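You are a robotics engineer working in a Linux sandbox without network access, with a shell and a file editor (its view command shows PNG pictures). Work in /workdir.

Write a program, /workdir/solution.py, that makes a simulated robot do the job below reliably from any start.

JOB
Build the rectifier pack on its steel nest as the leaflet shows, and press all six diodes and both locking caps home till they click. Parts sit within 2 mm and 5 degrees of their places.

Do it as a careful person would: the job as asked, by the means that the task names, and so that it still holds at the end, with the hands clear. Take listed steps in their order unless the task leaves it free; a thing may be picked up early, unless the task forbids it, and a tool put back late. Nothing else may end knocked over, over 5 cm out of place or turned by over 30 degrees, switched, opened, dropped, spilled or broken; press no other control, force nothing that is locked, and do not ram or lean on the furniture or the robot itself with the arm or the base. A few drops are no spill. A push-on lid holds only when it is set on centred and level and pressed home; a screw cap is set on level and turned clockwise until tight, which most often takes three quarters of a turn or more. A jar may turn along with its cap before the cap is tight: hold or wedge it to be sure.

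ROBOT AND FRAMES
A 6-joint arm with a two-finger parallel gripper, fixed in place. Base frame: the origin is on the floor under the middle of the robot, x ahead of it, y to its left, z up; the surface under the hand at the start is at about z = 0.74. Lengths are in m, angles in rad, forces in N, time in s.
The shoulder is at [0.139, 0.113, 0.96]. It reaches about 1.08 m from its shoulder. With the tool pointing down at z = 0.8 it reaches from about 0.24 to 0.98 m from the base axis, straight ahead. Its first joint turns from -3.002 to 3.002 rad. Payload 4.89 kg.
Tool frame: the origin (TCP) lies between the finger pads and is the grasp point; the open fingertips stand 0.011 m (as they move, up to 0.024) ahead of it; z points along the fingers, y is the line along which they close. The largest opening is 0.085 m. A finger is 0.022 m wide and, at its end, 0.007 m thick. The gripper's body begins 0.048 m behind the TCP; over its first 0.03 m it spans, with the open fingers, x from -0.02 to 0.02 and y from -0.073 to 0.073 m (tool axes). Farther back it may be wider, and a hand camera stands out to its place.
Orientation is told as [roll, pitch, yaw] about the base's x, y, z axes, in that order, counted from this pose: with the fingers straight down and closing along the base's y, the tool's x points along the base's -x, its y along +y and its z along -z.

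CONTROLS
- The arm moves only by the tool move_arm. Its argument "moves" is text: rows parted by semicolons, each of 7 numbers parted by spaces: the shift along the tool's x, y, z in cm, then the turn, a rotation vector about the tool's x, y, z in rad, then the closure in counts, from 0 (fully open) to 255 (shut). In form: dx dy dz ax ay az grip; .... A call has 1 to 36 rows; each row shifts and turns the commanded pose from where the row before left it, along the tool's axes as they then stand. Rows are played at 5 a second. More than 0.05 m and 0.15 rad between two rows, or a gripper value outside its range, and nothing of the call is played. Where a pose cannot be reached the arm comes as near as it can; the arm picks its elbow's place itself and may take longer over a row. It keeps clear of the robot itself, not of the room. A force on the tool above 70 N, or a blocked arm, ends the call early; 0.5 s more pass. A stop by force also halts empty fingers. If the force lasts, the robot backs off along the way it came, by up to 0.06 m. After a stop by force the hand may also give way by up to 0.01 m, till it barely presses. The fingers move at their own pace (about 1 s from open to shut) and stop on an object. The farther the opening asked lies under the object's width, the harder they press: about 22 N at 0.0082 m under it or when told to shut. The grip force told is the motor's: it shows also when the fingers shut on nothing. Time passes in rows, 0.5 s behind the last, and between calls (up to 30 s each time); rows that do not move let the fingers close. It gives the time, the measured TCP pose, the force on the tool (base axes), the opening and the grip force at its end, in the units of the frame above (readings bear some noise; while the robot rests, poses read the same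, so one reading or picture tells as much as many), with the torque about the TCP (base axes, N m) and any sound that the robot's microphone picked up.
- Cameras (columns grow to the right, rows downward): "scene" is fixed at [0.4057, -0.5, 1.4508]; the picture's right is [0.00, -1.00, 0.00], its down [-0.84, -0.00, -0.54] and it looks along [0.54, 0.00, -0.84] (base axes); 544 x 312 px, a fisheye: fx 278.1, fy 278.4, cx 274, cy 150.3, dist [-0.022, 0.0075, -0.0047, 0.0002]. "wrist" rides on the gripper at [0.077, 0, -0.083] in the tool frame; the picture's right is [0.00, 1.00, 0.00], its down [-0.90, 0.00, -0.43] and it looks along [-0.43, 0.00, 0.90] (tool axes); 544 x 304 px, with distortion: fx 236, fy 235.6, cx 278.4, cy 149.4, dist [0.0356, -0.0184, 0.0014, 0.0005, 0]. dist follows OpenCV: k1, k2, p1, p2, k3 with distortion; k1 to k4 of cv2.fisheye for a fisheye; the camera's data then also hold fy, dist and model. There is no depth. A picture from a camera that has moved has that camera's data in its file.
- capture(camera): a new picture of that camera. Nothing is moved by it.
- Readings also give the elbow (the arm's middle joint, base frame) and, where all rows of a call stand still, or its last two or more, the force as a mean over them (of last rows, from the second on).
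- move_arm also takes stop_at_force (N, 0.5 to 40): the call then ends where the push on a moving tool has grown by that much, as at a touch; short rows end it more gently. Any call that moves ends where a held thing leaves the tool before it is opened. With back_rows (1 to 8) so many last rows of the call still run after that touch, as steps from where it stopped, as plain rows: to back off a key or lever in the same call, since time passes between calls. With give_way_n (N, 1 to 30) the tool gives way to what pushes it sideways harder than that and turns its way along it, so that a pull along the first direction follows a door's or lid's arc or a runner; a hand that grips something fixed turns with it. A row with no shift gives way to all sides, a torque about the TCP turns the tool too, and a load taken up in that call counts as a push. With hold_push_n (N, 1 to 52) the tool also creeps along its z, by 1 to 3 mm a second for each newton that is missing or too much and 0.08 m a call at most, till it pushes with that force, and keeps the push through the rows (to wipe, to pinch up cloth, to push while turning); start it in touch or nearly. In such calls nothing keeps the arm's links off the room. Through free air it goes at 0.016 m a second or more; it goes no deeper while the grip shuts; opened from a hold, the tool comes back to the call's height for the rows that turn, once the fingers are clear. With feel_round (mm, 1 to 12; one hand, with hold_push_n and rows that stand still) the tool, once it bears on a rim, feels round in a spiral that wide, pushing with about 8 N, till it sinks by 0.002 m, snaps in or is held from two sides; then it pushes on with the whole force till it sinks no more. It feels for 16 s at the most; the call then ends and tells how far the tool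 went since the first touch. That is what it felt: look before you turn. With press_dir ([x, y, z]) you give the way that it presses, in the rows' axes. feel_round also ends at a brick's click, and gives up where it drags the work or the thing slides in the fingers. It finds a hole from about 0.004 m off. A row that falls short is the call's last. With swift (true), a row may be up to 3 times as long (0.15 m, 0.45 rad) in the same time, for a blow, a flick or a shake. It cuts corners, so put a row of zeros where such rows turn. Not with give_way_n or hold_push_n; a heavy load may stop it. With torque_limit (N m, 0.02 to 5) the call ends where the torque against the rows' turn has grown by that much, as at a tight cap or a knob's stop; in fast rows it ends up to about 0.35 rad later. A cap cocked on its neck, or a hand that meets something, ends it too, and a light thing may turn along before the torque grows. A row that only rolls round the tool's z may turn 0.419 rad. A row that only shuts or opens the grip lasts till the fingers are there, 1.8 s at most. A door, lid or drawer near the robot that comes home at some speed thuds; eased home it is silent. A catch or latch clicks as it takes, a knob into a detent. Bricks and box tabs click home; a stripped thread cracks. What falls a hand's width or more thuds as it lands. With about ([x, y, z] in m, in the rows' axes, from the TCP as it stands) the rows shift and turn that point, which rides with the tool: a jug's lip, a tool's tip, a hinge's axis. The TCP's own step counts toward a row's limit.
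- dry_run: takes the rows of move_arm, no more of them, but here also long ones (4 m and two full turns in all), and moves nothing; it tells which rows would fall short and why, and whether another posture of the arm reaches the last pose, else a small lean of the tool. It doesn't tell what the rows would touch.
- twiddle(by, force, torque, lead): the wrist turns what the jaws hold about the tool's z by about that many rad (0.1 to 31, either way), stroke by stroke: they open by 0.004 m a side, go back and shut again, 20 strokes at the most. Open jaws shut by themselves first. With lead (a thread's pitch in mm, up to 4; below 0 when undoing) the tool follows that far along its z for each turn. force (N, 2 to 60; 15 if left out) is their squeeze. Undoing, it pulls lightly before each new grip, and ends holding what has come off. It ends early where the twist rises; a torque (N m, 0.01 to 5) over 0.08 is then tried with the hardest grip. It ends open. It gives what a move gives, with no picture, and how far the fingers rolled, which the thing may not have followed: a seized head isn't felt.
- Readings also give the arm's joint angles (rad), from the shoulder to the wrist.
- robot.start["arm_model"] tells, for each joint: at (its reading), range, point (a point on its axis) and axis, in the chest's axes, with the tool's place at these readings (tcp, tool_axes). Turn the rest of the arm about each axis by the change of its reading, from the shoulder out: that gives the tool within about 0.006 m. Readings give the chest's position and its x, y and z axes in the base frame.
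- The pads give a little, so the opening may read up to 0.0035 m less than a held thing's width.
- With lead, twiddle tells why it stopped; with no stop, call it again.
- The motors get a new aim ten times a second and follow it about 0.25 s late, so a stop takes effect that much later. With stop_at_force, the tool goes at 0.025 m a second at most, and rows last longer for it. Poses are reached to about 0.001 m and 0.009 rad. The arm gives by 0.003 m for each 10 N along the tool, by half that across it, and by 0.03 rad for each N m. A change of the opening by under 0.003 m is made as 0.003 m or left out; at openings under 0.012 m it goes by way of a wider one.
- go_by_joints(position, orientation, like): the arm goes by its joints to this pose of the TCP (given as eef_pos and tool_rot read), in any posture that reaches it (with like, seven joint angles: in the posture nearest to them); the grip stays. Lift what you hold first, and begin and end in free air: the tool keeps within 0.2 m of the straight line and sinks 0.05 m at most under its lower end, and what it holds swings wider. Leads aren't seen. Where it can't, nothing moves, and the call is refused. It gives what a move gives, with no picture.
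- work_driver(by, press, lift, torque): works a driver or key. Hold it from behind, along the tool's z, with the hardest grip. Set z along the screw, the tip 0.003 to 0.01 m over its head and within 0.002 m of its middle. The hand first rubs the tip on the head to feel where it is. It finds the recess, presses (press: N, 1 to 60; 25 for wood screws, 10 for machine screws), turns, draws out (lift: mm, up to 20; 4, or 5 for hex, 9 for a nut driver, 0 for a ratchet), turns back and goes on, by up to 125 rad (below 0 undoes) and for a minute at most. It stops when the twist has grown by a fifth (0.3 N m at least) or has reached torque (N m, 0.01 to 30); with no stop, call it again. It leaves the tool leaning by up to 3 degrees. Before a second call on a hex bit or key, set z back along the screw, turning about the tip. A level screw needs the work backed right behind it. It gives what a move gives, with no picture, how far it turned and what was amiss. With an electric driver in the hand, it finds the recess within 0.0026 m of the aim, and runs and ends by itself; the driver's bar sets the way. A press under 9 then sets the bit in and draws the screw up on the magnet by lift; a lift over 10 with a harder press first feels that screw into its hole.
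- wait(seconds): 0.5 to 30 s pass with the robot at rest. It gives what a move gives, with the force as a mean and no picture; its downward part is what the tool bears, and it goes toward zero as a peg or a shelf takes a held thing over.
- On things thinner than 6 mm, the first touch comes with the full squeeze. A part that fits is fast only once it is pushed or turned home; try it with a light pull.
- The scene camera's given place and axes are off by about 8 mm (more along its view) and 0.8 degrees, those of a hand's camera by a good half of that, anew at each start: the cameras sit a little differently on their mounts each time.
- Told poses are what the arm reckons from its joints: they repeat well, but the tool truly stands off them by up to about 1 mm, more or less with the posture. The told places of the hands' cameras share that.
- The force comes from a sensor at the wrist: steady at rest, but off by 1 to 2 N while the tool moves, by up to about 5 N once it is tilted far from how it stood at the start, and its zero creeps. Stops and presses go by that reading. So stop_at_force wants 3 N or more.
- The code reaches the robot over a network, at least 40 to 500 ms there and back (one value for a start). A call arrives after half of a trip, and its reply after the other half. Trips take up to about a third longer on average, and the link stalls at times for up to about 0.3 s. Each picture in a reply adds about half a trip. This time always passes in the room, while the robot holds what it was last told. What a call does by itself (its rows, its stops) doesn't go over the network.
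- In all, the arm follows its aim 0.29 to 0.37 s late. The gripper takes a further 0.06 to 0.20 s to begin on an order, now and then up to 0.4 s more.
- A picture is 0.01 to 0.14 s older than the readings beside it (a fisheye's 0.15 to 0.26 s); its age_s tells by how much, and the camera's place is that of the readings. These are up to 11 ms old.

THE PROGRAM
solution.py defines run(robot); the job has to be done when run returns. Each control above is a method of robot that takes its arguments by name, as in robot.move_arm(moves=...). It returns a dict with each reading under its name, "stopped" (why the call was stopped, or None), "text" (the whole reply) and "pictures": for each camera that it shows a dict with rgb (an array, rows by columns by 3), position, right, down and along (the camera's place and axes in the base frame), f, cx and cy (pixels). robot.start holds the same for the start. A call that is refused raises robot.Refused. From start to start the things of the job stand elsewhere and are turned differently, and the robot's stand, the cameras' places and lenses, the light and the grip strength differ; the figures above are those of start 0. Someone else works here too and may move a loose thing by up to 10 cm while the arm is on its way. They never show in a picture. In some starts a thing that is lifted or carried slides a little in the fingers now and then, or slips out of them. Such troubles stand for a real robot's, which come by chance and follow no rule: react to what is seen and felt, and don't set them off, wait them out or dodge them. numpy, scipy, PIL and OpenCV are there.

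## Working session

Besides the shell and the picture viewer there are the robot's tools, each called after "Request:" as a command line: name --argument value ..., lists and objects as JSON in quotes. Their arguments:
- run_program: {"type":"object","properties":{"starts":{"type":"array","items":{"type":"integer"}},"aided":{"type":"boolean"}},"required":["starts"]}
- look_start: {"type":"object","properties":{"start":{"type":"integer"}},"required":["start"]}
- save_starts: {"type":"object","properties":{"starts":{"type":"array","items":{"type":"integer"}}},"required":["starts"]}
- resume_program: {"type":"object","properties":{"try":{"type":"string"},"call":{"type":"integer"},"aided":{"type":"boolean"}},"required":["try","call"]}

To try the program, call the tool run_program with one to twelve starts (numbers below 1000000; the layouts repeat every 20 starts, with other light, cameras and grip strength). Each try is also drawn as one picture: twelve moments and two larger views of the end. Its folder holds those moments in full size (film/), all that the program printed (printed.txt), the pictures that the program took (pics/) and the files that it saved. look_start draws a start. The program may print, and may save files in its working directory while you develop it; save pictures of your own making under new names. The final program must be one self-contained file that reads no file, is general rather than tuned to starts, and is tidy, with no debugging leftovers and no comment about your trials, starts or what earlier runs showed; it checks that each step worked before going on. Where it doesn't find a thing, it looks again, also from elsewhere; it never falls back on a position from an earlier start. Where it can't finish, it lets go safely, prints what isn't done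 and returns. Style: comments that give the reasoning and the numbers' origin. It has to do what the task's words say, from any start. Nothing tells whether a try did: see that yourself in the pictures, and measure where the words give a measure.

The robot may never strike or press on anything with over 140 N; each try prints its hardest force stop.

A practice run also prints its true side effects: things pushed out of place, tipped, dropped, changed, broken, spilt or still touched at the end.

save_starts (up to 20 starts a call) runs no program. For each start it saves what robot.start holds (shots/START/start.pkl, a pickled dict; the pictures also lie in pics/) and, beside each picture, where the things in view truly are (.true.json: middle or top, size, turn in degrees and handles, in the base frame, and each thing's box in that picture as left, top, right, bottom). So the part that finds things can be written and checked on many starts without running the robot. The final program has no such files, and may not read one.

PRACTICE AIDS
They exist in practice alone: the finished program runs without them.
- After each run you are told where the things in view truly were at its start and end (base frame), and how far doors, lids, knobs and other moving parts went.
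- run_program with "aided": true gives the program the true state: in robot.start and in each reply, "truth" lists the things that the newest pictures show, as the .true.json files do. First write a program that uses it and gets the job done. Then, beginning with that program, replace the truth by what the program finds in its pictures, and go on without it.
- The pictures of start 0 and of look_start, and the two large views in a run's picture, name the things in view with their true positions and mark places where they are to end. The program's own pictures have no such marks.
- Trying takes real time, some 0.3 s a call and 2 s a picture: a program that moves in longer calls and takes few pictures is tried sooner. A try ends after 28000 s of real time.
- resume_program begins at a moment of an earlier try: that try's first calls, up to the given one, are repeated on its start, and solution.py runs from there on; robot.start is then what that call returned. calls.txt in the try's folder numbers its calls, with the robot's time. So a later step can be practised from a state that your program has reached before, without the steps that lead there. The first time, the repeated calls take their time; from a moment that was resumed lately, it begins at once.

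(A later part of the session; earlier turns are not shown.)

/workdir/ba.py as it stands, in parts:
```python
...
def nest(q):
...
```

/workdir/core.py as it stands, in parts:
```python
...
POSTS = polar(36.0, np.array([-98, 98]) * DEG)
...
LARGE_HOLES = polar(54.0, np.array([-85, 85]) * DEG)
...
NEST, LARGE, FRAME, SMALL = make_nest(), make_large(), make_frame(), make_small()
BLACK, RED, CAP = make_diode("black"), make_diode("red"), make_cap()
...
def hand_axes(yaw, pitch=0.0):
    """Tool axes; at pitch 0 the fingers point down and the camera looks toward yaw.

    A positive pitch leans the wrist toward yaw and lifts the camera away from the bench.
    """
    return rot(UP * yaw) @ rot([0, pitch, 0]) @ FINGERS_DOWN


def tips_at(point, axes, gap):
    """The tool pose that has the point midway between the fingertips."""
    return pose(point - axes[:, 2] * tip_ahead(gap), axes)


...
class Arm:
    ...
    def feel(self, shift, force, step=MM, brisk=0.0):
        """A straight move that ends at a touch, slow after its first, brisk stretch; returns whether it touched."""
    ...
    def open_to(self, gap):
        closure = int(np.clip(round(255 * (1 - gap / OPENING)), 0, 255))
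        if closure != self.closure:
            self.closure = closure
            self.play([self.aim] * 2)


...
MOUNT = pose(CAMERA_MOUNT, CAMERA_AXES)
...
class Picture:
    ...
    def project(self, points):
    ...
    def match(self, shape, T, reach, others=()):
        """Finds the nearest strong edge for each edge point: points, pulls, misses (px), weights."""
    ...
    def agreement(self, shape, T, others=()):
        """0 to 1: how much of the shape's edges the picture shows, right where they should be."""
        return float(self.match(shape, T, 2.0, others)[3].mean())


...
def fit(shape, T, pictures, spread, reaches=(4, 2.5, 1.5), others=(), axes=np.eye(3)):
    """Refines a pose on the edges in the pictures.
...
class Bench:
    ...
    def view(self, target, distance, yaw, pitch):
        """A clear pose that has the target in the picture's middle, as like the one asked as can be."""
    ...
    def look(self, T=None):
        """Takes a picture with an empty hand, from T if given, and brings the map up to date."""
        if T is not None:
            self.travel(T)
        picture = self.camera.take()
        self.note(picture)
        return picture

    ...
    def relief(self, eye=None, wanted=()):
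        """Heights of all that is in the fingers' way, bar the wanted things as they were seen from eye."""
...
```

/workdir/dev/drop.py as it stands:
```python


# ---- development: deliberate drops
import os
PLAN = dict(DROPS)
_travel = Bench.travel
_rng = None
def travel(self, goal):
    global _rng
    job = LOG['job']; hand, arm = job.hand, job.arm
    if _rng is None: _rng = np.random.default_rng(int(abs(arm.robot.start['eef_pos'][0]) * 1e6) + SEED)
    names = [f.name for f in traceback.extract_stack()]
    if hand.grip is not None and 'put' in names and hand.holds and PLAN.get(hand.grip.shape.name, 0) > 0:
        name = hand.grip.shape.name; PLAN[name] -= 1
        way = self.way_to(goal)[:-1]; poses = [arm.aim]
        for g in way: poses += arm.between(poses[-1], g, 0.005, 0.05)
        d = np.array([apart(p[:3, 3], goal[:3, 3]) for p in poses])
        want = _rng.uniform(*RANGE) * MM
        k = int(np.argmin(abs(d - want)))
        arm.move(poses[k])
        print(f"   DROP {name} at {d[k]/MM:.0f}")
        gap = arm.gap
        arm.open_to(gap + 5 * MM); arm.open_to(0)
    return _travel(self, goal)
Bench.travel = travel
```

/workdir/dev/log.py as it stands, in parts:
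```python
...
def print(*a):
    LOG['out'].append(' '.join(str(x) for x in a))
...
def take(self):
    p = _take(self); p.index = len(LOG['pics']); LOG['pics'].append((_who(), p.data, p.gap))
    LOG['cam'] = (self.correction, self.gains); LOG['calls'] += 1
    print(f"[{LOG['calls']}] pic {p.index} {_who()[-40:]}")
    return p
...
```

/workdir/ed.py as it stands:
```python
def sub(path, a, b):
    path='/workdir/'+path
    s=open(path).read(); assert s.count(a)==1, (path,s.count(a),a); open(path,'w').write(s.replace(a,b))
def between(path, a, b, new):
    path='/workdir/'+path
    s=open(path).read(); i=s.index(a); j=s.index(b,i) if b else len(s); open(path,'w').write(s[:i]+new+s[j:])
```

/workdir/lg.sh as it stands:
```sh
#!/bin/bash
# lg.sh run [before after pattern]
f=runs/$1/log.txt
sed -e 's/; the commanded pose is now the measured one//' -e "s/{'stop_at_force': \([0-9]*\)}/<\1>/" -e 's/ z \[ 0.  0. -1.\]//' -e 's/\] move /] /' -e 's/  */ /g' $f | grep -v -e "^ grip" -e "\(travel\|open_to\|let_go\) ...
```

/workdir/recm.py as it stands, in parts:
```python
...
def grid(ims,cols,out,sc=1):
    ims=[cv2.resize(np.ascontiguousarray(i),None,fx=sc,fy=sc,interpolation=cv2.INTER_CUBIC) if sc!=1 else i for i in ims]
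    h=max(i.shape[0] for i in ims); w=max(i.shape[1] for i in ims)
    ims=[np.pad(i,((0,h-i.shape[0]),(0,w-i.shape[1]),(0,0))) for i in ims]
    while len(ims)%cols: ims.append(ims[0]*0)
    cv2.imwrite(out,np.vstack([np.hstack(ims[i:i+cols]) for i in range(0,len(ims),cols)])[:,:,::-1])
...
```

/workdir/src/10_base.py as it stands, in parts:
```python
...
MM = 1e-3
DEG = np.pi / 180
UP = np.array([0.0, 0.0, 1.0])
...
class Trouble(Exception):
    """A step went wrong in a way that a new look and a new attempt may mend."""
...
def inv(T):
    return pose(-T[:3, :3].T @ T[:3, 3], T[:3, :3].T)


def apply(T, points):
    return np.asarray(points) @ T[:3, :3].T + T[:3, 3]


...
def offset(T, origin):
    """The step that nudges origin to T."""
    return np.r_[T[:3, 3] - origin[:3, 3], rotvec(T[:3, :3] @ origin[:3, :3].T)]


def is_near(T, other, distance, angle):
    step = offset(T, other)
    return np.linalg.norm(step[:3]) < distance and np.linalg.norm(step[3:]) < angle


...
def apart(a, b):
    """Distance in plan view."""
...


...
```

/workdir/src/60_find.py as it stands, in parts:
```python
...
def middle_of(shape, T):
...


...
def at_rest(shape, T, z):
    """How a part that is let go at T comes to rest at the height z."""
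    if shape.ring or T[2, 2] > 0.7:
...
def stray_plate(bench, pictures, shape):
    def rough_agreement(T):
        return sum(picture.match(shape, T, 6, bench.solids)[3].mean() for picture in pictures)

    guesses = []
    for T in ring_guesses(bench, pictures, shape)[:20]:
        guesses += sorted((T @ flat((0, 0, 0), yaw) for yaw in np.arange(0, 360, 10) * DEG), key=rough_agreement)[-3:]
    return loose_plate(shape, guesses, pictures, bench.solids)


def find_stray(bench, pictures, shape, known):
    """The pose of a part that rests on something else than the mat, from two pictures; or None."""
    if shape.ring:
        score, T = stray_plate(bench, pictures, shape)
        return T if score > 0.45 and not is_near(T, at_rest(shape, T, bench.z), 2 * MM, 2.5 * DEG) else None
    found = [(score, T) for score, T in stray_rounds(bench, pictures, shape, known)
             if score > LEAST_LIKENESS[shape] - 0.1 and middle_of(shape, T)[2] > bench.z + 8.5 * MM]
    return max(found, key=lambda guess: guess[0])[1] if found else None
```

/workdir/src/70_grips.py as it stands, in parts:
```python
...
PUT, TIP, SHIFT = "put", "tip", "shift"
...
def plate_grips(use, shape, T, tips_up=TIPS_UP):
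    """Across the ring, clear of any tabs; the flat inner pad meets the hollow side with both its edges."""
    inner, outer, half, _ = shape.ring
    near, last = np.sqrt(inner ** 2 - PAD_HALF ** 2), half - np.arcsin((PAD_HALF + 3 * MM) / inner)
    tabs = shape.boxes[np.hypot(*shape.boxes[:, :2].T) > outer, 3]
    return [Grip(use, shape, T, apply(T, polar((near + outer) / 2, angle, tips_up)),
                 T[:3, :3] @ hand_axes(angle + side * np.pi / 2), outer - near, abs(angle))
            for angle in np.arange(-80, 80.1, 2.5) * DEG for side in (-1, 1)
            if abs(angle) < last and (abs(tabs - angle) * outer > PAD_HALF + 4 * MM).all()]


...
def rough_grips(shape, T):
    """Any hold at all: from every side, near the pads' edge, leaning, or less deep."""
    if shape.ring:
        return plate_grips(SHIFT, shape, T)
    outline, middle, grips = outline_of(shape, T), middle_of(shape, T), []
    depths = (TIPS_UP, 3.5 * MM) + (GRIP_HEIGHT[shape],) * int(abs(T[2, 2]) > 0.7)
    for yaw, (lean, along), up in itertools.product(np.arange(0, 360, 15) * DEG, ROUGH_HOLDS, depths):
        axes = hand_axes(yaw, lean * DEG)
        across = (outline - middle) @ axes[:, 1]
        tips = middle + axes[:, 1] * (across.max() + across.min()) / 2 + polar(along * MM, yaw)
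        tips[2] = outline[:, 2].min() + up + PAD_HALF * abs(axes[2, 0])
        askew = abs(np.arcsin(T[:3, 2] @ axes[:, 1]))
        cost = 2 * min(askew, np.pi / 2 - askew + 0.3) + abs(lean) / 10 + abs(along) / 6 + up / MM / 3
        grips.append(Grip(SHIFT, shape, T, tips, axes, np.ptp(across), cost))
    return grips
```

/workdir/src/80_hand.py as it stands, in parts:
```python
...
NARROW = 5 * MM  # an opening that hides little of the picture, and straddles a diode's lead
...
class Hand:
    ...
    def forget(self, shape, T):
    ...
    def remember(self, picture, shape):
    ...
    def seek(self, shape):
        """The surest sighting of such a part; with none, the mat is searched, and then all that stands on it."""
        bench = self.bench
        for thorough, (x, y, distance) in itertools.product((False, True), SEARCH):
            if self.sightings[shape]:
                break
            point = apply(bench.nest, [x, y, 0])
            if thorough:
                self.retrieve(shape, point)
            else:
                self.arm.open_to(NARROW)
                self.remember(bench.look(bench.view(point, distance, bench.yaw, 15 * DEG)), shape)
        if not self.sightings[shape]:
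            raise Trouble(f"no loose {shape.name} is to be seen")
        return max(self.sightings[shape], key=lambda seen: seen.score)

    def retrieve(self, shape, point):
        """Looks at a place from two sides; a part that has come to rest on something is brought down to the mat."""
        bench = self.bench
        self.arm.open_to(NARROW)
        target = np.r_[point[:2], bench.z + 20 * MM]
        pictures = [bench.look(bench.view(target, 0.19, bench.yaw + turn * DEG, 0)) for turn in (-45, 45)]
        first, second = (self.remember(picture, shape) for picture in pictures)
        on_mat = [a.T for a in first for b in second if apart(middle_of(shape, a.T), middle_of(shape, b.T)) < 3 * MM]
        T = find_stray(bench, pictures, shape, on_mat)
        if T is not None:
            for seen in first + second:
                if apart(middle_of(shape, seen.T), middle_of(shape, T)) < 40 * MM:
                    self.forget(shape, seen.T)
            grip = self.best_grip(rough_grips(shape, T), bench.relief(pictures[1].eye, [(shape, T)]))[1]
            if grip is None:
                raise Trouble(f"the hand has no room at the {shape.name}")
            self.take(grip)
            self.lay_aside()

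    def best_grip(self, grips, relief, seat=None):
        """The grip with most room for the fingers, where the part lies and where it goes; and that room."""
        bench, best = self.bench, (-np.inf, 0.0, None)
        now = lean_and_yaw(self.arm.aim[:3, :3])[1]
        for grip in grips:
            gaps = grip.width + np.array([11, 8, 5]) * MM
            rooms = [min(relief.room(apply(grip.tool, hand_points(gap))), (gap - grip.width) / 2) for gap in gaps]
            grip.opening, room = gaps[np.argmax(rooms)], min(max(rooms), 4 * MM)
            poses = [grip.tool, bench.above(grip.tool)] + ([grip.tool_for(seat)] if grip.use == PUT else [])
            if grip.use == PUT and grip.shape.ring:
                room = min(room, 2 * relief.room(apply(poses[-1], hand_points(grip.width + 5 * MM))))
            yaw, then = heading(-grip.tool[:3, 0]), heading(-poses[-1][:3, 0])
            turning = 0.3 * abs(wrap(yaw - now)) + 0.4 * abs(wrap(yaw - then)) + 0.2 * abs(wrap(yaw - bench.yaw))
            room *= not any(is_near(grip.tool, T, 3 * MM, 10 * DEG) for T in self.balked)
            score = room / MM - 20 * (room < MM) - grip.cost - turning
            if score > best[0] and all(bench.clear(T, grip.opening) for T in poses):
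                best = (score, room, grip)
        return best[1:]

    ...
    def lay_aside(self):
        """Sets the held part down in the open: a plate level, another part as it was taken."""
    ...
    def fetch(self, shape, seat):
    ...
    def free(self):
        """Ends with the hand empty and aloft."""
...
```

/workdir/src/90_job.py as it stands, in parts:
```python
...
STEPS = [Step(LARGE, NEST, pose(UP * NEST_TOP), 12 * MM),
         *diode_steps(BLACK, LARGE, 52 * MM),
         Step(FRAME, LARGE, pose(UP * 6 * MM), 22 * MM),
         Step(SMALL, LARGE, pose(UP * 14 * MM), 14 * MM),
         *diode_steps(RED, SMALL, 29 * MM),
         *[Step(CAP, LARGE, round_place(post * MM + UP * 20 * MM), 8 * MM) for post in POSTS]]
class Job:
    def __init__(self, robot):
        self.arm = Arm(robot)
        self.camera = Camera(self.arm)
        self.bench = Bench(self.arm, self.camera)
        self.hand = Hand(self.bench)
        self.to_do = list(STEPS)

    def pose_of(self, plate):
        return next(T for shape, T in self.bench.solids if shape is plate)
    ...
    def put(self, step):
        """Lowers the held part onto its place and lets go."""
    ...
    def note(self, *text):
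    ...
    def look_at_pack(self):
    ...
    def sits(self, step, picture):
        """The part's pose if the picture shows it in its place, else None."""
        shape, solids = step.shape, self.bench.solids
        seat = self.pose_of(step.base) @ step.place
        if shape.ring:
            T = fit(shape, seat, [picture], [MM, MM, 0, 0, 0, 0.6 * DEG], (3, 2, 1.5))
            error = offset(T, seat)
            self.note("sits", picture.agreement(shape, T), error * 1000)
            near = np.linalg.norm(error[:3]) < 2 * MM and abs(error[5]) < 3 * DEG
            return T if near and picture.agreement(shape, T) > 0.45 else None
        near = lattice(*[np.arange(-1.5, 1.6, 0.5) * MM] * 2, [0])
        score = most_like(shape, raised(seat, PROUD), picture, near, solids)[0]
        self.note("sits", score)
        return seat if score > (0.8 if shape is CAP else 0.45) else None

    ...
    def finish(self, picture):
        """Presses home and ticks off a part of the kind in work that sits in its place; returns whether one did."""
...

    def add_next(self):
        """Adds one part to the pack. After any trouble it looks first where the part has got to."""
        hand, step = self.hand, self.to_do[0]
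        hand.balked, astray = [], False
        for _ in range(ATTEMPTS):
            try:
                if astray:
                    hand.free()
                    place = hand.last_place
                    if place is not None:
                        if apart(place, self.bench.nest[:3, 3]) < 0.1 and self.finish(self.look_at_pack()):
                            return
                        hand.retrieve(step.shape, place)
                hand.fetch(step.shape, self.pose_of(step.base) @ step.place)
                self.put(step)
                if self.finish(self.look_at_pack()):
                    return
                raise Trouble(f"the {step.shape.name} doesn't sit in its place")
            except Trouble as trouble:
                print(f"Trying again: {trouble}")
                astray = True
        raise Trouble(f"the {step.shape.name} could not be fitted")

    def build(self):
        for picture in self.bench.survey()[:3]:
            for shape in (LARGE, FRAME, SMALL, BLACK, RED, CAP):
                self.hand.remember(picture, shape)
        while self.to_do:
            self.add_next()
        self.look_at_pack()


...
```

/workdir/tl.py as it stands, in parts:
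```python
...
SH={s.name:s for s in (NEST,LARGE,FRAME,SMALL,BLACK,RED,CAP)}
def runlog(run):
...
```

View /workdir/v/a.png

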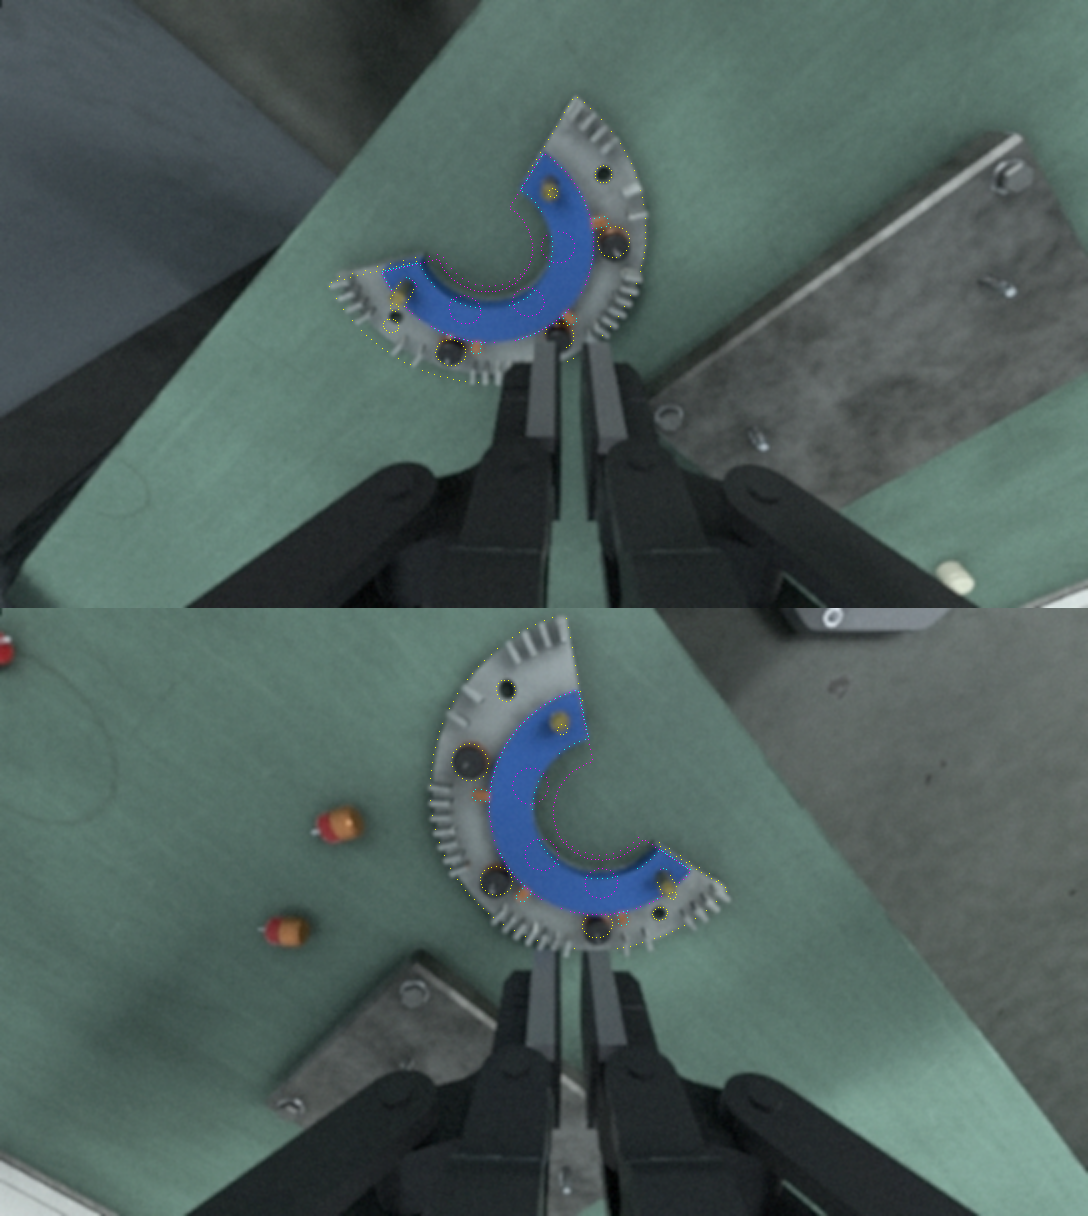

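```bash
cd /workdir; cat > t8.py <<'EOF'
from tl import *
for run in ['014_start3','014_start4','014_start5','014_start6','014_start7','013_start8']:
    L,b,P=runlog(run)
    for k,n,T in L['marks']:
        if 'look_at_pack' in L['pics'][k][0] and SH[n].ring:
            p=P(k); sh=SH[n]
            T2=fit(sh,T,[p],[MM,MM,2*MM,2*DEG,2*DEG,0.6*DEG],(3,2,1.5))
            d=offset(inv(b.nest)@T2,inv(b.nest)@T)
            hi=(apply(T2,sh.outline)-apply(T,sh.outline))[:,2]
            print(run[4:],n[:5],d[:3]*1000,d[3:]/DEG,round(p.agreement(sh,T),2),round(p.agreement(sh,T2),2),np.round([hi.min()*1000,hi.max()*1000],1))
EOF
python3 t8.py
```

```text
start3 large [-0.05 -0.01  0.07] [ 0.02 -0.18  0.03] 0.76 0.76 [-0.   0.3]
start3 lead  [-0.06 -0.   -0.1 ] [ 0.05 -1.77 -0.06] 0.71 0.77 [-0.6  1.4]
start3 small [ 0.03  0.01 -0.17] [-0.19 -0.9  -0.05] 0.69 0.71 [-0.5  0.5]
start4 large [ 0.04  0.01 -0.21] [-0.07 -0.28 -0.01] 0.77 0.78 [-0.4  0.1]
start4 lead  [-0.08  0.02 -0.05] [ 0.05 -1.28 -0.16] 0.69 0.71 [-0.4  1. ]
start4 small [ 0.    0.02 -0.09] [-0.19 -1.04 -0.07] 0.7 0.73 [-0.5  0.7]
start5 large [-0.07 -0.    0.19] [-0.05 -0.14 -0.02] 0.75 0.75 [0.1 0.4]
start5 lead  [-0.01  0.02 -0.17] [-0.13 -1.39 -0.14] 0.72 0.73 [-0.6  1. ]
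start5 small [-0.   -0.02  0.05] [ 0.18 -0.91  0.01] 0.65 0.68 [-0.3  0.8]
start6 large [-0.15 -0.01  0.41] [ 0.08 -0.57  0.08] 0.62 0.7 [0.1 1.1]
start6 lead  [-0.02  0.02 -0.07] [ 0.04 -1.21 -0.08] 0.68 0.7 [-0.4  1. ]
start6 small [-0.01  0.01  0.14] [ 0.36 -1.37  0.04] 0.59 0.66 [-0.5  1.2]
start7 large [-0.15 -0.02  0.29] [ 0.02 -0.33  0.01] 0.69 0.73 [0.1 0.7]
start7 lead  [ 0.06 -0.01 -0.3 ] [ 0.4  -1.51 -0.09] 0.7 0.76 [-1.  1.]
start7 small [-0.02 -0.01  0.09] [-0.21 -1.01 -0.04] 0.64 0.67 [-0.3  0.9]
start8 large [-0.18 -0.01  0.49] [ 0.14 -0.3   0.05] 0.69 0.75 [0.2 0.9]
start8 lead  [-0.2  -0.02  0.27] [ 0.43 -2.02 -0.17] 0.74 0.8 [-0.6  2. ]
start8 small [-0.09 -0.01  0.22] [ 0.14 -1.07  0.06] 0.7 0.73 [-0.2  1. ]
```

```bash
cd /workdir; python3 - <<'EOF'
from ed import *
sub('src/60_find.py','picture.match(shape, T, 6, bench.solids)[3]','picture.match(shape, T, 6)[3]')
sub('src/60_find.py','shape)[:20]:','shape)[:16]:')
sub('src/70_grips.py','''        return plate_grips(SHIFT, shape, T)
''','''        return plate_grips(SHIFT, shape, T) + plate_grips(SHIFT, shape, T, 2.8 * MM)
''')
sub('src/70_grips.py','outer - near, abs(angle))','outer - near, abs(angle) + tips_up / MM)')
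between('src/80_hand.py','    def retrieve(','    def best_grip(','''    def look_round(self, shape, point):
        """Looks at a place from two sides; returns the pose of a part that has come to rest on something there."""
        bench = self.bench
        self.arm.open_to(NARROW)
        target = np.r_[point[:2], bench.z + 20 * MM]
        pictures = [bench.look(bench.view(target, 0.19, bench.yaw + turn * DEG, 0)) for turn in (-45, 45)]
        first, second = (self.remember(picture, shape) for picture in pictures)
        on_mat = [a.T for a in first for b in second if apart(middle_of(shape, a.T), middle_of(shape, b.T)) < 3 * MM]
        T = find_stray(bench, pictures, shape, on_mat)
        for seen in first + second:
            if T is not None and apart(middle_of(shape, seen.T), middle_of(shape, T)) < 40 * MM:
                self.forget(shape, seen.T)
        return T

    def retrieve(self, shape, T):
        """Brings a part that look_round has just seen down to the mat."""
        eye = self.arm.pose @ MOUNT @ self.camera.correction
        grip = self.best_grip(rough_grips(shape, T), self.bench.relief(eye, [(shape, T)]))[1]
        if grip is None:
            raise Trouble(f"the hand has no room at the {shape.name}")
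        self.take(grip)
        self.lay_aside()

''')
sub('src/80_hand.py','''            if thorough:
                self.retrieve(shape, point)
            else:
                self.arm.open_to(NARROW)
                self.remember(bench.look(bench.view(point, distance, bench.yaw, 15 * DEG)), shape)
''','''            if not thorough:
                self.arm.open_to(NARROW)
                self.remember(bench.look(bench.view(point, distance, bench.yaw, 15 * DEG)), shape)
            elif (stray := self.look_round(shape, point)) is not None:
                self.retrieve(shape, stray)
''')
between('src/90_job.py','        if shape.ring:\n            T = fit(shape, seat','        near = lattice','''        if shape.ring:  # one that binds on the posts hangs by 5 degrees or more
            T = fit(shape, seat, [picture], [MM, MM, 2 * MM, 2 * DEG, 2 * DEG, 0.6 * DEG], (3, 2, 1.5))
            self.note("sits", picture.agreement(shape, T), offset(T, seat) * 1000)
            found = is_near(T, seat, 2 * MM, 3.5 * DEG) and picture.agreement(shape, T) > 0.5
            return at_rest(shape, T, seat[2, 3]) if found else None
''')
between('src/90_job.py','    def add_next(','    def build(','''    def tap_down(self, step):
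        """Frees a plate that binds on its pins or posts: the fingers straddle one and the other in turn."""
        arm, shape = self.arm, step.shape
        holes = (LARGE_HOLES if shape is LARGE else POSTS - [4, 0, 0]) * MM  # pads behind the small sink's fins
        arm.open_to(10 * MM)
        for hole in [*apply(self.pose_of(step.base) @ step.place, holes + UP * shape.ring[3])] * 2:
            self.bench.travel(tips_at(hole + UP * (step.entry + 6 * MM), hand_axes(self.bench.yaw), arm.gap))
            arm.feel(-UP * (step.entry + 9 * MM), 8)

    def recover(self, step):
        """Frees the hand and looks where the part has got to; returns whether it is in its place after all."""
        hand, seat = self.hand, self.pose_of(step.base) @ step.place
        hand.free()
        if hand.last_place is None:
            return False
        if apart(hand.last_place, self.bench.nest[:3, 3]) < 0.1 and self.finish(self.look_at_pack()):
            return True
        T = hand.look_round(step.shape, hand.last_place)
        if T is None:
            return False
        if step.shape.ring and is_near(at_rest(step.shape, T, seat[2, 3]), seat, 3 * MM, 4 * DEG) and not self.tapped:
            self.tapped = True
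            self.tap_down(step)
            return self.recover(step)
        hand.retrieve(step.shape, T)
        return False

    def add_next(self):
        """Adds one part to the pack."""
        hand, step = self.hand, self.to_do[0]
        hand.balked, self.tapped = [], False
        for attempt in range(ATTEMPTS):
            try:
                if attempt and self.recover(step):
                    return
                hand.fetch(step.shape, self.pose_of(step.base) @ step.place)
                self.put(step)
                if self.finish(self.look_at_pack()):
                    return
                raise Trouble(f"the {step.shape.name} doesn't sit in its place")
            except Trouble as trouble:
                print(f"Trying again: {trouble}")
        raise Trouble(f"the {step.shape.name} could not be fitted")

''')
sub('src/90_job.py','''        self.to_do = list(STEPS)
''','''        self.to_do = list(STEPS)
        self.tapped = False  # whether the plate in work has been tapped down
''')
sub('dev/drop.py','''arm.open_to(0)
''','''arm.open_to(0)
        raise Trouble("dropped on purpose")
''')
EOF
cat > dev/cfg.py <<'EOF'

DROPS = {"large heat sink": 2, "lead frame": 2, "small heat sink": 2, "locking cap": 2}
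SEED, RANGE = 0, (0, 110)
ATTEMPTS = 6
EOF
./build.sh dev/log.py dev/cfg.py dev/drop.py
```

```text
(no output)
```

Request:
run_program --starts '[3,4,5,6]'

```text
start 3: the program ran to its end; ended at 1371 s after 626 calls; force stops 0; side effects: rect cap is still touched; picture: runs/017_start3/film.png
truly, at the start (base frame, m): large heat sink middle [0.663, 0.079, 0.754], turned 87.0 degrees; lead frame middle [0.661, 0.286, 0.744], turned -172.0 degrees; small heat sink middle [0.835, 0.211, 0.747], turned 133.0 degrees; black diode middle [0.905, 0.051, 0.746], turned 51.0 degrees; black diode middle [0.683, -0.131, 0.746], turned -39.0 degrees; black diode middle [0.89, -0.242, 0.746], turned 82.0 degrees; red diode middle [0.717, -0.058, 0.746], turned -126.0 degrees; red diode middle [0.733, -0.244, 0.746], turned -158.0 degrees; red diode middle [0.82, -0.066, 0.746], turned 164.0 degrees; locking cap middle [0.732, -0.196, 0.746], turned -59.0 degrees; locking cap middle [0.894, 0.095, 0.746], turned 43.0 degrees
truly, at the end (base frame, m): large heat sink middle [0.797, 0.08, 0.77], turned -90.0 degrees; lead frame middle [0.794, 0.081, 0.766], turned -90.0 degrees; small heat sink middle [0.791, 0.08, 0.777], turned -90.0 degrees; black diode middle [0.807, 0.122, 0.768], turned 40.0 degrees; black diode middle [0.807, 0.037, 0.768], turned -111.0 degrees; black diode middle [0.829, 0.08, 0.768], turned 123.0 degrees; red diode middle [0.794, 0.104, 0.782], turned 86.0 degrees; red diode middle [0.806, 0.08, 0.782], turned 12.0 degrees; locking cap middle [0.771, 0.044, 0.791], turned -97.0 degrees; locking cap middle [0.646, 0.14, 0.747], turned -79.0 degrees; rectifier leaflet middle [1.078, 0.133, 0.873], turned -90.0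 degrees; bearing carton middle [0.802, 0.405, 0.748], turned -85.0 degrees
truly, parts that move: brown mailer right inner wall turns from 90 (shut) to 0 (open) degrees: 0 at the start, 0 to 0 on the way, 0 at the end; brown mailer right wall top turns from 90 (shut) to 0 (open) degrees: 0 at the start, 0 to 0 on the way, 0 at the end; brown mailer right outer wall turns from 90 (shut) to 0 (open) degrees: -0 at the start, -0 to -0 on the way, -0 at the end; brown mailer right back ear turns from 90 (shut) to 0 (open) degrees: 0 at the start, 0 to 0 on the way, 0 at the end; brown mailer right lid wing turns from 90 (shut) to 0 (open) degrees: 0 at the start, 0 to 0 on the way, 0 at the end
Traceback (most recent call last):
  File "solution.py", line 1929, in run
    try: _run(Spy(robot))
         ~~~~^^^^^^^^^^^^
  File "solution.py", line 1844, in run
    Job(robot).build()
    ~~~~~~~~~~~~~~~~^^
  File "solution.py", line 1839, in build
    self.add_next()
    ~~~~~~~~~~~~~^^
  File "solution.py", line 1832, in add_next
    raise Trouble(f"the {step.shape.name} could not be fitted")
<run_path>.Trouble: the locking cap could not be fitted

real s 1192 cpu 174 pics 115 left 2 ['dropped on purpose', 'dropped on purpose', 'the fingers missed the black diode', 'dropped on purpose', 'dropped on purpose', 'dropped on purpose', 'dropped on purpose', 'dropped on purpose', 'row 7: the held thing left the tool', 'dropped on purpose', "the locking cap won't go into its place", "the locking cap won't go into its place", "the locking cap won't go into its place"]

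start 4: the program ran to its end; ended at 1139 s after 544 calls; force stops 0; side effects: rect minus is still touched; picture: runs/017_start4/film.png
truly, at the start (base frame, m): large heat sink middle [0.549, 0.23, 0.754], turned 92.0 degrees; lead frame middle [0.674, 0.173, 0.744], turned -130.0 degrees; small heat sink middle [0.735, -0.124, 0.747], turned -89.0 degrees; black diode middle [0.724, 0.081, 0.746], turned -91.0 degrees; black diode middle [0.556, 0.039, 0.746], turned -117.0 degrees; black diode middle [0.489, 0.021, 0.746], turned 92.0 degrees; red diode middle [0.758, 0.097, 0.746], turned -97.0 degrees; locking cap middle [0.596, -0.173, 0.746], turned -97.0 degrees; locking cap middle [0.575, -0.247, 0.746], turned -37.0 degrees
truly, at the end (base frame, m): large heat sink middle [0.647, 0.03, 0.77], turned -90.0 degrees; lead frame middle [0.644, 0.032, 0.766], turned -90.0 degrees; small heat sink middle [0.641, 0.031, 0.777], turned -90.0 degrees; black diode middle [0.679, 0.03, 0.768], turned 123.0 degrees; red diode middle [0.644, 0.054, 0.781], turned 88.0 degrees; red diode middle [0.656, 0.031, 0.781], turned 107.0 degrees; red diode middle [0.644, 0.007, 0.781], turned 113.0 degrees; locking cap middle [0.611, -0.017, 0.769], turned -26.0 degrees; rectifier leaflet middle [0.977, 0.0, 0.873], turned -100.0 degrees; bearing carton middle [0.652, 0.355, 0.748], turned -85.0 degrees; regulator carton middle [0.536, 0.355, 0.75], turned -4.0 degrees
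truly, parts that move: brown mailer right inner wall turns from 90 (shut) to 0 (open) degrees: 0 at the start, 0 to 0 on the way, 0 at the end; brown mailer right wall top turns from 90 (shut) to 0 (open) degrees: 0 at the start, 0 to 0 on the way, 0 at the end; brown mailer right back ear turns from 90 (shut) to 0 (open) degrees: 0 at the start, 0 to 0 on the way, 0 at the end; brown mailer right outer wall turns from 90 (shut) to 0 (open) degrees: -0 at the start, -0 to -0 on the way, -0 at the end; brown mailer right lid wing turns from 90 (shut) to 0 (open) degrees: 0 at the start, 0 to 0 on the way, 0 at the end; brown mailer right front ear turns from 90 (shut) to 0 (open) degrees: -0 at the start, -0 to -0 on the way, -0 at the end; brown mailer front wall turns from 90 (shut) to 0 (open) degrees: 0 at the start, 0 to 0 on the way, 0 at the end; brown mailer lid turns from 90 (shut) to 0 (open) degrees: -0 at the start, -0 to -0 on the way, -0 at the end
Traceback (most recent call last):
  File "solution.py", line 1929, in run
    try: _run(Spy(robot))
         ~~~~^^^^^^^^^^^^
  File "solution.py", line 1844, in run
    Job(robot).build()
    ~~~~~~~~~~~~~~~~^^
  File "solution.py", line 1839, in build
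    self.add_next()
    ~~~~~~~~~~~~~^^
  File "solution.py", line 1832, in add_next
    raise Trouble(f"the {step.shape.name} could not be fitted")
<run_path>.Trouble: the locking cap could not be fitted

real s 1045 cpu 164 pics 96 left 2 ['dropped on purpose', 'dropped on purpose', 'dropped on purpose', 'dropped on purpose', 'dropped on purpose', 'dropped on purpose', 'dropped on purpose', 'row 3: the held thing left the tool', 'the fingers missed the locking cap', 'row 3: the held thing left the tool', 'a finger came down on something beside the locking cap', 'a finger came down on something beside the locking cap']

start 5: the program ran to its end; ended at 1370 s after 665 calls; force stops 0; side effects: rect cap is still touched; picture: runs/017_start5/film.png
truly, at the start (base frame, m): large heat sink middle [0.568, 0.074, 0.754], turned -93.0 degrees; lead frame middle [0.671, 0.214, 0.744], turned 30.0 degrees; small heat sink middle [0.753, -0.118, 0.747], turned 179.0 degrees; black diode middle [0.674, -0.215, 0.746], turned 15.0 degrees; black diode middle [0.801, 0.161, 0.746], turned 45.0 degrees; black diode middle [0.773, -0.222, 0.746], turned -5.0 degrees; red diode middle [0.851, -0.021, 0.746], turned -159.0 degrees; red diode middle [0.6, -0.094, 0.746], turned 41.0 degrees; red diode middle [0.558, -0.187, 0.746], turned -60.0 degrees; locking cap middle [0.711, -0.216, 0.746], turned -155.0 degrees; locking cap middle [0.651, -0.084, 0.746], turned 178.0 degrees
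truly, at the end (base frame, m): large heat sink middle [0.697, 0.03, 0.77], turned -90.0 degrees; lead frame middle [0.694, 0.032, 0.766], turned -90.0 degrees; small heat sink middle [0.691, 0.03, 0.777], turned -90.0 degrees; black diode middle [0.729, 0.03, 0.768], turned 6.0 degrees; black diode middle [0.707, 0.073, 0.768], turned 70.0 degrees; black diode middle [0.707, -0.012, 0.768], turned 113.0 degrees; red diode middle [0.694, 0.054, 0.782], turned 53.0 degrees; red diode middle [0.694, 0.006, 0.782], turned 100.0 degrees; red diode middle [0.706, 0.03, 0.782], turned 14.0 degrees; locking cap middle [0.672, -0.005, 0.782], turned -153.0 degrees; locking cap middle [0.668, 0.065, 0.79], turned 10.0 degrees; rectifier leaflet middle [1.026, -0.013, 0.873], turned -75.0 degrees
truly, parts that move: brown mailer right inner wall turns from 90 (shut) to 0 (open) degrees: 0 at the start, 0 to 0 on the way, 0 at the end; brown mailer right wall top turns from 90 (shut) to 0 (open) degrees: 0 at the start, 0 to 0 on the way, 0 at the end; brown mailer right back ear turns from 90 (shut) to 0 (open) degrees: 0 at the start, 0 to 0 on the way, 0 at the end; brown mailer right outer wall turns from 90 (shut) to 0 (open) degrees: -0 at the start, -0 to -0 on the way, -0 at the end; brown mailer right lid wing turns from 90 (shut) to 0 (open) degrees: 0 at the start, 0 to 0 on the way, 0 at the end; brown mailer right front ear turns from 90 (shut) to 0 (open) degrees: -0 at the start, -0 to -0 on the way, -0 at the end
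Traceback (most recent call last):
  File "solution.py", line 1929, in run
    try: _run(Spy(robot))
         ~~~~^^^^^^^^^^^^
  File "solution.py", line 1844, in run
    Job(robot).build()
    ~~~~~~~~~~~~~~~~^^
  File "solution.py", line 1839, in build
    self.add_next()
    ~~~~~~~~~~~~~^^
  File "solution.py", line 1832, in add_next
    raise Trouble(f"the {step.shape.name} could not be fitted")
<run_path>.Trouble: the locking cap could not be fitted

real s 1205 cpu 163 pics 127 left 1 ['dropped on purpose', 'dropped on purpose', 'dropped on purpose', 'dropped on purpose', 'dropped on purpose', 'dropped on purpose', 'dropped on purpose', 'dropped on purpose', 'the locking cap slid in the fingers', "the locking cap won't go into its place", "the locking cap won't go into its place", "the locking cap won't go into its place", 'the locking cap slid in the fingers', "the locking cap won't go into its place"]

start 6: the program ran to its end; ended at 1321 s after 619 calls; force stops 0; side effects: rect cap is still touched; picture: runs/017_start6/film.png
truly, at the start (base frame, m): large heat sink middle [0.605, 0.131, 0.754], turned -90.0 degrees; lead frame middle [0.746, 0.075, 0.744], turned 179.0 degrees; small heat sink middle [0.889, 0.205, 0.747], turned 166.0 degrees; black diode middle [0.678, -0.01, 0.746], turned -102.0 degrees; locking cap middle [0.834, 0.004, 0.746], turned 7.0 degrees; brown mailer right front ear middle [0.593, 0.45, 0.741], turned to -0.0 degrees (shut 90.0, open 0.0); regulator carton middle [0.637, 0.255, 0.75], turned -4.0 degrees; brown mailer right wall top middle [0.683, 0.399, 0.741], turned to 0.0 degrees (shut 90.0, open 0.0); brown mailer right inner wall middle [0.683, 0.362, 0.741], turned to 0.0 degrees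 (shut 90.0, open 0.0); brown mailer right outer wall middle [0.683, 0.437, 0.741], turned to -0.0 degrees (shut 90.0, open 0.0); brown mailer front wall middle [0.592, 0.56, 0.741], turned to 0.0 degrees (shut 90.0, open 0.0); brown mailer middle [0.683, 0.56, 0.741], turned -90.0 degrees; bearing carton middle [0.752, 0.255, 0.748], turned -85.0 degrees; brown mailer right back ear middle [0.773, 0.45, 0.741], turned to 0.0 degrees (shut 90.0, open 0.0); brown mailer left front ear middle [0.593, 0.67, 0.741], turned to -0.0 degrees (shut 90.0, open 0.0); brown mailer back wall middle [0.774, 0.56, 0.741], turned to -0.0 degrees (shut 90.0, open 0.0)
truly, at the end (base frame, m): large heat sink middle [0.747, -0.07, 0.77], turned -90.0 degrees; lead frame middle [0.744, -0.068, 0.766], turned -90.0 degrees; small heat sink middle [0.742, -0.07, 0.777], turned -90.0 degrees; black diode middle [0.757, -0.027, 0.768], turned 67.0 degrees; black diode middle [0.779, -0.07, 0.768], turned 13.0 degrees; black diode middle [0.757, -0.113, 0.768], turned 113.0 degrees; red diode middle [0.745, -0.046, 0.782], turned 48.0 degrees; red diode middle [0.757, -0.07, 0.782], turned 14.0 degrees; locking cap middle [0.679, -0.195, 0.746], turned -70.0 degrees; locking cap middle [0.723, -0.105, 0.79], turned -126.0 degrees; rectifier leaflet middle [1.026, -0.116, 0.873], turned -98.0 degrees; bearing carton middle [0.752, 0.255, 0.748], turned -85.0 degrees; regulator carton middle [0.637, 0.255, 0.75], turned -4.0 degrees
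truly, parts that move: brown mailer right front ear turns from 90 (shut) to 0 (open) degrees: -0 at the start, -0 to -0 on the way, -0 at the end; brown mailer right wall top turns from 90 (shut) to 0 (open) degrees: 0 at the start, 0 to 0 on the way, 0 at the end; brown mailer right inner wall turns from 90 (shut) to 0 (open) degrees: 0 at the start, 0 to 0 on the way, 0 at the end; brown mailer right outer wall turns from 90 (shut) to 0 (open) degrees: -0 at the start, -0 to -0 on the way, -0 at the end; brown mailer front wall turns from 90 (shut) to 0 (open) degrees: 0 at the start, 0 to 0 on the way, 0 at the end; brown mailer right back ear turns from 90 (shut) to 0 (open) degrees: 0 at the start, 0 to 0 on the way, 0 at the end; brown mailer left front ear turns from 90 (shut) to 0 (open) degrees: -0 at the start, -0 to -0 on the way, -0 at the end; brown mailer back wall turns from 90 (shut) to 0 (open) degrees: -0 at the start, -0 to -0 on the way, -0 at the end
Traceback (most recent call last):
  File "solution.py", line 1929, in run
    try: _run(Spy(robot))
         ~~~~^^^^^^^^^^^^
  File "solution.py", line 1844, in run
    Job(robot).build()
    ~~~~~~~~~~~~~~~~^^
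  File "solution.py", line 1839, in build
    self.add_next()
    ~~~~~~~~~~~~~^^
  File "solution.py", line 1832, in add_next
    raise Trouble(f"the {step.shape.name} could not be fitted")
<run_path>.Trouble: the locking cap could not be fitted

real s 1147 cpu 179 pics 116 left 2 ['dropped on purpose', 'dropped on purpose', 'a finger came down on something beside the black diode', 'dropped on purpose', 'dropped on purpose', 'the fingers missed the lead frame', 'dropped on purpose', 'dropped on purpose', 'dropped on purpose', 'dropped on purpose', "the locking cap won't go into its place", "the locking cap won't go into its place", "the locking cap won't go into its place", "the locking cap won't go into its place"]
```

```bash
cd /workdir; for s in 3 4 5 6; do echo == $s; grep -h -e DROP -e strayplate -e tap_down runs/017_start$s/log.txt | grep -v "tap_down/\(travel\|open\)" | sed 's/  */ /g' | cut -c1-110 | grep -v cap; done; ./lg.sh 017_start3 0 200 "DROP locking" | grep -v -e "travel" -e "pic .* put" -e refit -e "\] put tips" -e "\] take tips" | head -70
```

```text
== 3
 DROP large heat sink at 62
 strayplate large heat sink 0.76 [-45.6 -44.4 15.7] yaw 68.9 z [-0.24 0.01 0.97]
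 DROP large heat sink at 15
 strayplate large heat sink 0.76 [-19.1 -5.3 22.8] yaw 20.9 z [ 0.03 -0.1 0.99]
 DROP lead frame at 60
 strayplate lead frame 0.74 [-62.3 67.6 18.5] yaw -51.3 z [-0.34 -0.26 0.9 ]
 DROP lead frame at 15
 strayplate lead frame 0.80 [-17.4 -23.6 24.9] yaw 9.7 z [0.01 0.2 0.98]
 DROP small heat sink at 93
 strayplate small heat sink 0.77 [ 40.2 132.6 -0.1] yaw -78.9 z [-0.01 -0. 1. ]
 DROP small heat sink at 60
 strayplate small heat sink 0.82 [10.5 92. 18. ] yaw -20.8 z [0.07 0.41 0.91]
== 4
 DROP large heat sink at 30
 strayplate large heat sink 0.79 [-37.7 33.1 19.1] yaw -27.5 z [-0.2 -0.03 0.98]
 DROP large heat sink at 65
 strayplate large heat sink 0.79 [-69. 40.7 8. ] yaw 5.3 z [-0.32 -0.03 0.95]
 DROP lead frame at 88
 strayplate lead frame 0.77 [ 9.7 99.8 16.7] yaw -24.9 z [0.12 0.37 0.92]
 DROP lead frame at 88
 strayplate lead frame 0.84 [-71.9 72.2 5.9] yaw 12.6 z [-0.37 -0.08 0.93]
 DROP small heat sink at 15
 strayplate small heat sink 0.81 [ 7. -14.7 34.9] yaw 1.6 z [0.02 0.1 0.99]
 DROP small heat sink at 10
 strayplate small heat sink 0.83 [ -6.6 -10.5 40.7] yaw 6.3 z [0.18 0.17 0.97]
== 5
 DROP large heat sink at 24
 strayplate large heat sink 0.72 [-38.6 19.1 18.1] yaw -0.3 z [-0.2 -0.03 0.98]
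 DROP large heat sink at 55
 strayplate large heat sink 0.69 [-68.1 39.8 8. ] yaw 4.9 z [-0.32 -0.03 0.95]
 DROP lead frame at 25
 strayplate lead frame 0.73 [-10. 12. 28.1] yaw 13.7 z [ 0.15 -0.03 0.99]
 DROP lead frame at 10
 strayplate lead frame 0.78 [-4.7 -1.6 44.9] yaw 0.6 z [0.55 0. 0.84]
 DROP small heat sink at 10
 strayplate small heat sink 0.76 [ 4.6 -8.1 41.3] yaw -3.3 z [0.3 0.01 0.96]
 DROP small heat sink at 39
 strayplate small heat sink 0.72 [-61.3 14.2 7.7] yaw 11.5 z [-0.34 0. 0.94]
== 6
 DROP large heat sink at 59
 strayplate large heat sink 0.62 [-59.5 37.9 11.2] yaw 16.1 z [-0.32 -0.03 0.95]
 DROP large heat sink at 15
 strayplate large heat sink 0.65 [ 0.1 -24.3 25.2] yaw 2.1 z [0.09 0.1 0.99]
 DROP lead frame at 55
 strayplate lead frame 0.72 [ 5.4 83.8 20. ] yaw -20.1 z [0.03 0.46 0.89]
 DROP lead frame at 98
 strayplate lead frame 0.78 [-93.8 10.3 -0.1] yaw -23.4 z [-0.02 0. 1. ]
 strayplate lead frame 0.73 [-111.5 67.5 -0.2] yaw -21.8 z [-0.01 -0. 1. ]
 DROP small heat sink at 74
 strayplate small heat sink 0.70 [35.4 93.6 16.6] yaw -8.0 z [0.01 0.39 0.92]
 DROP small heat sink at 64
 strayplate small heat sink 0.63 [-42.1 35.5 22.9] yaw 47.4 z [-0.52 0.13 0.85]
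 DROP locking cap at 59
Trying again: dropped on purpose
[504] pic 84 recover/look_at_pack
 sits 0.2
 sits 0.25
[506] pic 85 recover/look_round
[508] pic 86 recover/look_round
 found locking cap 1.00 [ -45.1 -277. 0. ] yaw -0.0 z [0. 0. 1.]
 free locking cap 1.04 [ 51.5 -13.3 29.9] yaw 149.8 z [-0.34 0.1 0.94]
 take locking cap shift [ 57.2 -14.8 57.7] yaw 165.0 open 22.0 cost 3.34
[511] recover/retrieve/take/feel <5> tips [ 57. -14.4 36.8] gap 21.8 F [-0.9 0.1 1.4] stopped in row 13: TOUCH 
[513] recover/retrieve/take tips [ 56.9 -14.5 61.8] gap 12.9 F [-1.8 0.3 0.1] 
Trying again: stopped in row 7: the held thing left the tool
[519] pic 87 recover/look_at_pack
 sits 0.18
 sits 0.23
[521] pic 88 recover/look_round
[523] pic 89 recover/look_round
 found locking cap 1.06 [-117. 2.9 0. ] yaw -0.0 z [0. 0. 1.]
 found locking cap 1.00 [-117.3 4. 0. ] yaw -0.0 z [0. 0. 1.]
[526] pic 90 approach
 found locking cap 1.07 [ -45.4 -275.6 0. ] yaw -0.0 z [0. 0. 1.]
 take locking cap shift [ -43.4 -272.1 25.6] yaw -120.0 open 25.0 cost 1.10
[528] take/feel <5> tips [ -43.7 -271.6 1.6] gap 24.8 F [-1.1 -0.1 0.8] 
[532] lay_aside/set_down/feel <3> tips [-98.4 -45.9 0.9] gap 14.1 F [-1.1 0.1 1. ] stopped in row 19: TOUCH 
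[537] pic 91 approach
 found locking cap 0.97 [-116.2 4.1 0. ] yaw -0.0 z [0. 0. 1.]
 found locking cap 1.12 [-100.6 -49.6 0. ] yaw -0.0 z [0. 0. 1.]
 take locking cap put [-100.6 -49.6 30.3] yaw 180.0 open 25.0 cost 0.00
[539] take/feel <5> tips [-101. -49.9 6.5] gap 24.8 F [-0.9 0.1 1.2] 
[541] pic 92 take
 held locking cap moved [-0.62 -0.1 0. ] [ 0. 0. -0.] agree 0.74 like 0.91
 DROP locking cap at 38
Trying again: dropped on purpose
[550] pic 93 recover/look_at_pack
 sits 0.19
 sits 0.27
[552] pic 94 recover/look_round
[554] pic 95 recover/look_round
 found locking cap 1.09 [-117.7 2.8 0. ] yaw -0.0 z [0. 0. 1.]
 found locking cap 1.07 [-94. -41.7 0. ] yaw -0.0 z [0. 0. 1.]
 found locking cap 1.04 [-94. -40.1 0. ] yaw -0.0 z [0. 0. 1.]
 found locking cap 0.94 [-112.8 2.9 7. ] yaw -178.3 z [-1. -0.03 0. ]
[557] pic 96 approach
 found locking cap 0.97 [-117.1 -2.3 7. ] yaw 94.5 z [-0.08 1. 0. ]
 found locking cap 1.08 [-93. -40.9 0. ] yaw -0.0 z [0. 0. 1.]
 take locking cap put [-93. -40.9 30.3] yaw 180.0 open 25.0 cost 0.00
[559] take/feel <5> tips [-92.8 -41. 6. ] gap 25.5 F [-0.8 -0.2 0.6] 
[561] pic 97 take
 held locking cap moved [-1.06 -0.07 0. ] [0. 0. 0.] agree 0.56 like 0.86
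 held locking cap moved [-0.06 -0.02 0. ] [0. 0. 0.] agree 0.54 like 0.78
[566] put/feel <8> tips [ -5.4 -36. 50. ] gap 13.7 F [ 0.2 -0.1 2.4] stopped in row 14: TOUCH 
 left 8.2 [ 0.37 -0.75 8.2 0.99 -0.14 -2.48]
 held locking cap moved [ 0. -0.01 0. ] [-0. 0. 0.] agree 0.59 like 0.78
[570] put/feel <8> tips [ -4.8 -36.2 49.8] gap 13.7 F [-0.9 0.5 2.2] stopped in row 14: TOUCH 
 left 8.02 [ 0.89 -0.7 8.02 -2.7 2.39 -2.37]
Trying again: the locking cap won't go into its place
[572] recover/free/lay_aside/set_down/feel <3> tips [-140.2 -69.8 5.7] gap 13.7 F [-0.6 -0.1 0.8] stopped in row 19: TOUCH 
[577] pic 100 recover/look_round
[579] pic 101 recover/look_round
 found locking cap 1.10 [-116.6 3. 0. ] yaw -0.0 z [0. 0. 1.]
 found locking cap 1.05 [-140.9 -69.2 0. ] yaw -0.0 z [0. 0. 1.]
 found locking cap 1.01 [-140.8 -67.6 0. ] yaw -0.0 z [0. 0. 1.]
 free locking cap 0.82 [-116.3 4.6 2.8] yaw -150.3 z [-0.39 -0.32 0.86]
 free locking cap 0.12 [-253.5 -47.7 66.5] yaw 126.0 z [ 0.51 -0.7 -0.5 ]
 free locking cap 0.12 [-261.7 -53.9 46.5] yaw 23.6 z [0.94 0.04 0.33]
[582] pic 102 approach
 found locking cap 1.06 [-141.5 -68.6 0. ] yaw -0.0 z [0. 0. 1.]
 found locking cap 0.95 [-122.4 2.7 7. ] yaw 3.7 z [1. 0.06 0. ]
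[584] pic 103 approach
```

```bash
cd /workdir; cat > t9.py <<'EOF'
from tl import *
ims=[]
for run in sys.argv[1].split(','):
    L,b,P=runlog(run); last=None; k0=int(sys.argv[2])
    for k,n,T in L['marks']:
        if n=='locking cap' and k>=k0 and 'put' not in L['pics'][k][0]:
            p=P(k); c=middle_of(CAP,T); u,v=p.project(c); d=apply(inv(p.eye),c)[2]
            if d>0.23 or not(20<u<524 and 20<v<284): continue
            r=236*0.013/d
            M=np.array([[48/r,0,48-u*48/r],[0,48/r,48-v*48/r]])
            im=cv2.warpAffine(p.data['rgb'],M,(96,96),flags=cv2.INTER_CUBIC)
            im=cv2.resize(im,(144,144),interpolation=cv2.INTER_CUBIC)
            cv2.putText(im,f"{run[-1]}:{k} {'U' if T[2,2]>.9 else 'L' if abs(T[2,2])<.2 else 't'}",(2,12),0,0.42,(255,255,0),1); ims.append(im)
print(len(ims)); recm.grid(ims[:80],10,'v/a.png')
EOF
python3 t9.py 017_start3,017_start4,017_start5,017_start6 84
```

```text
131
```

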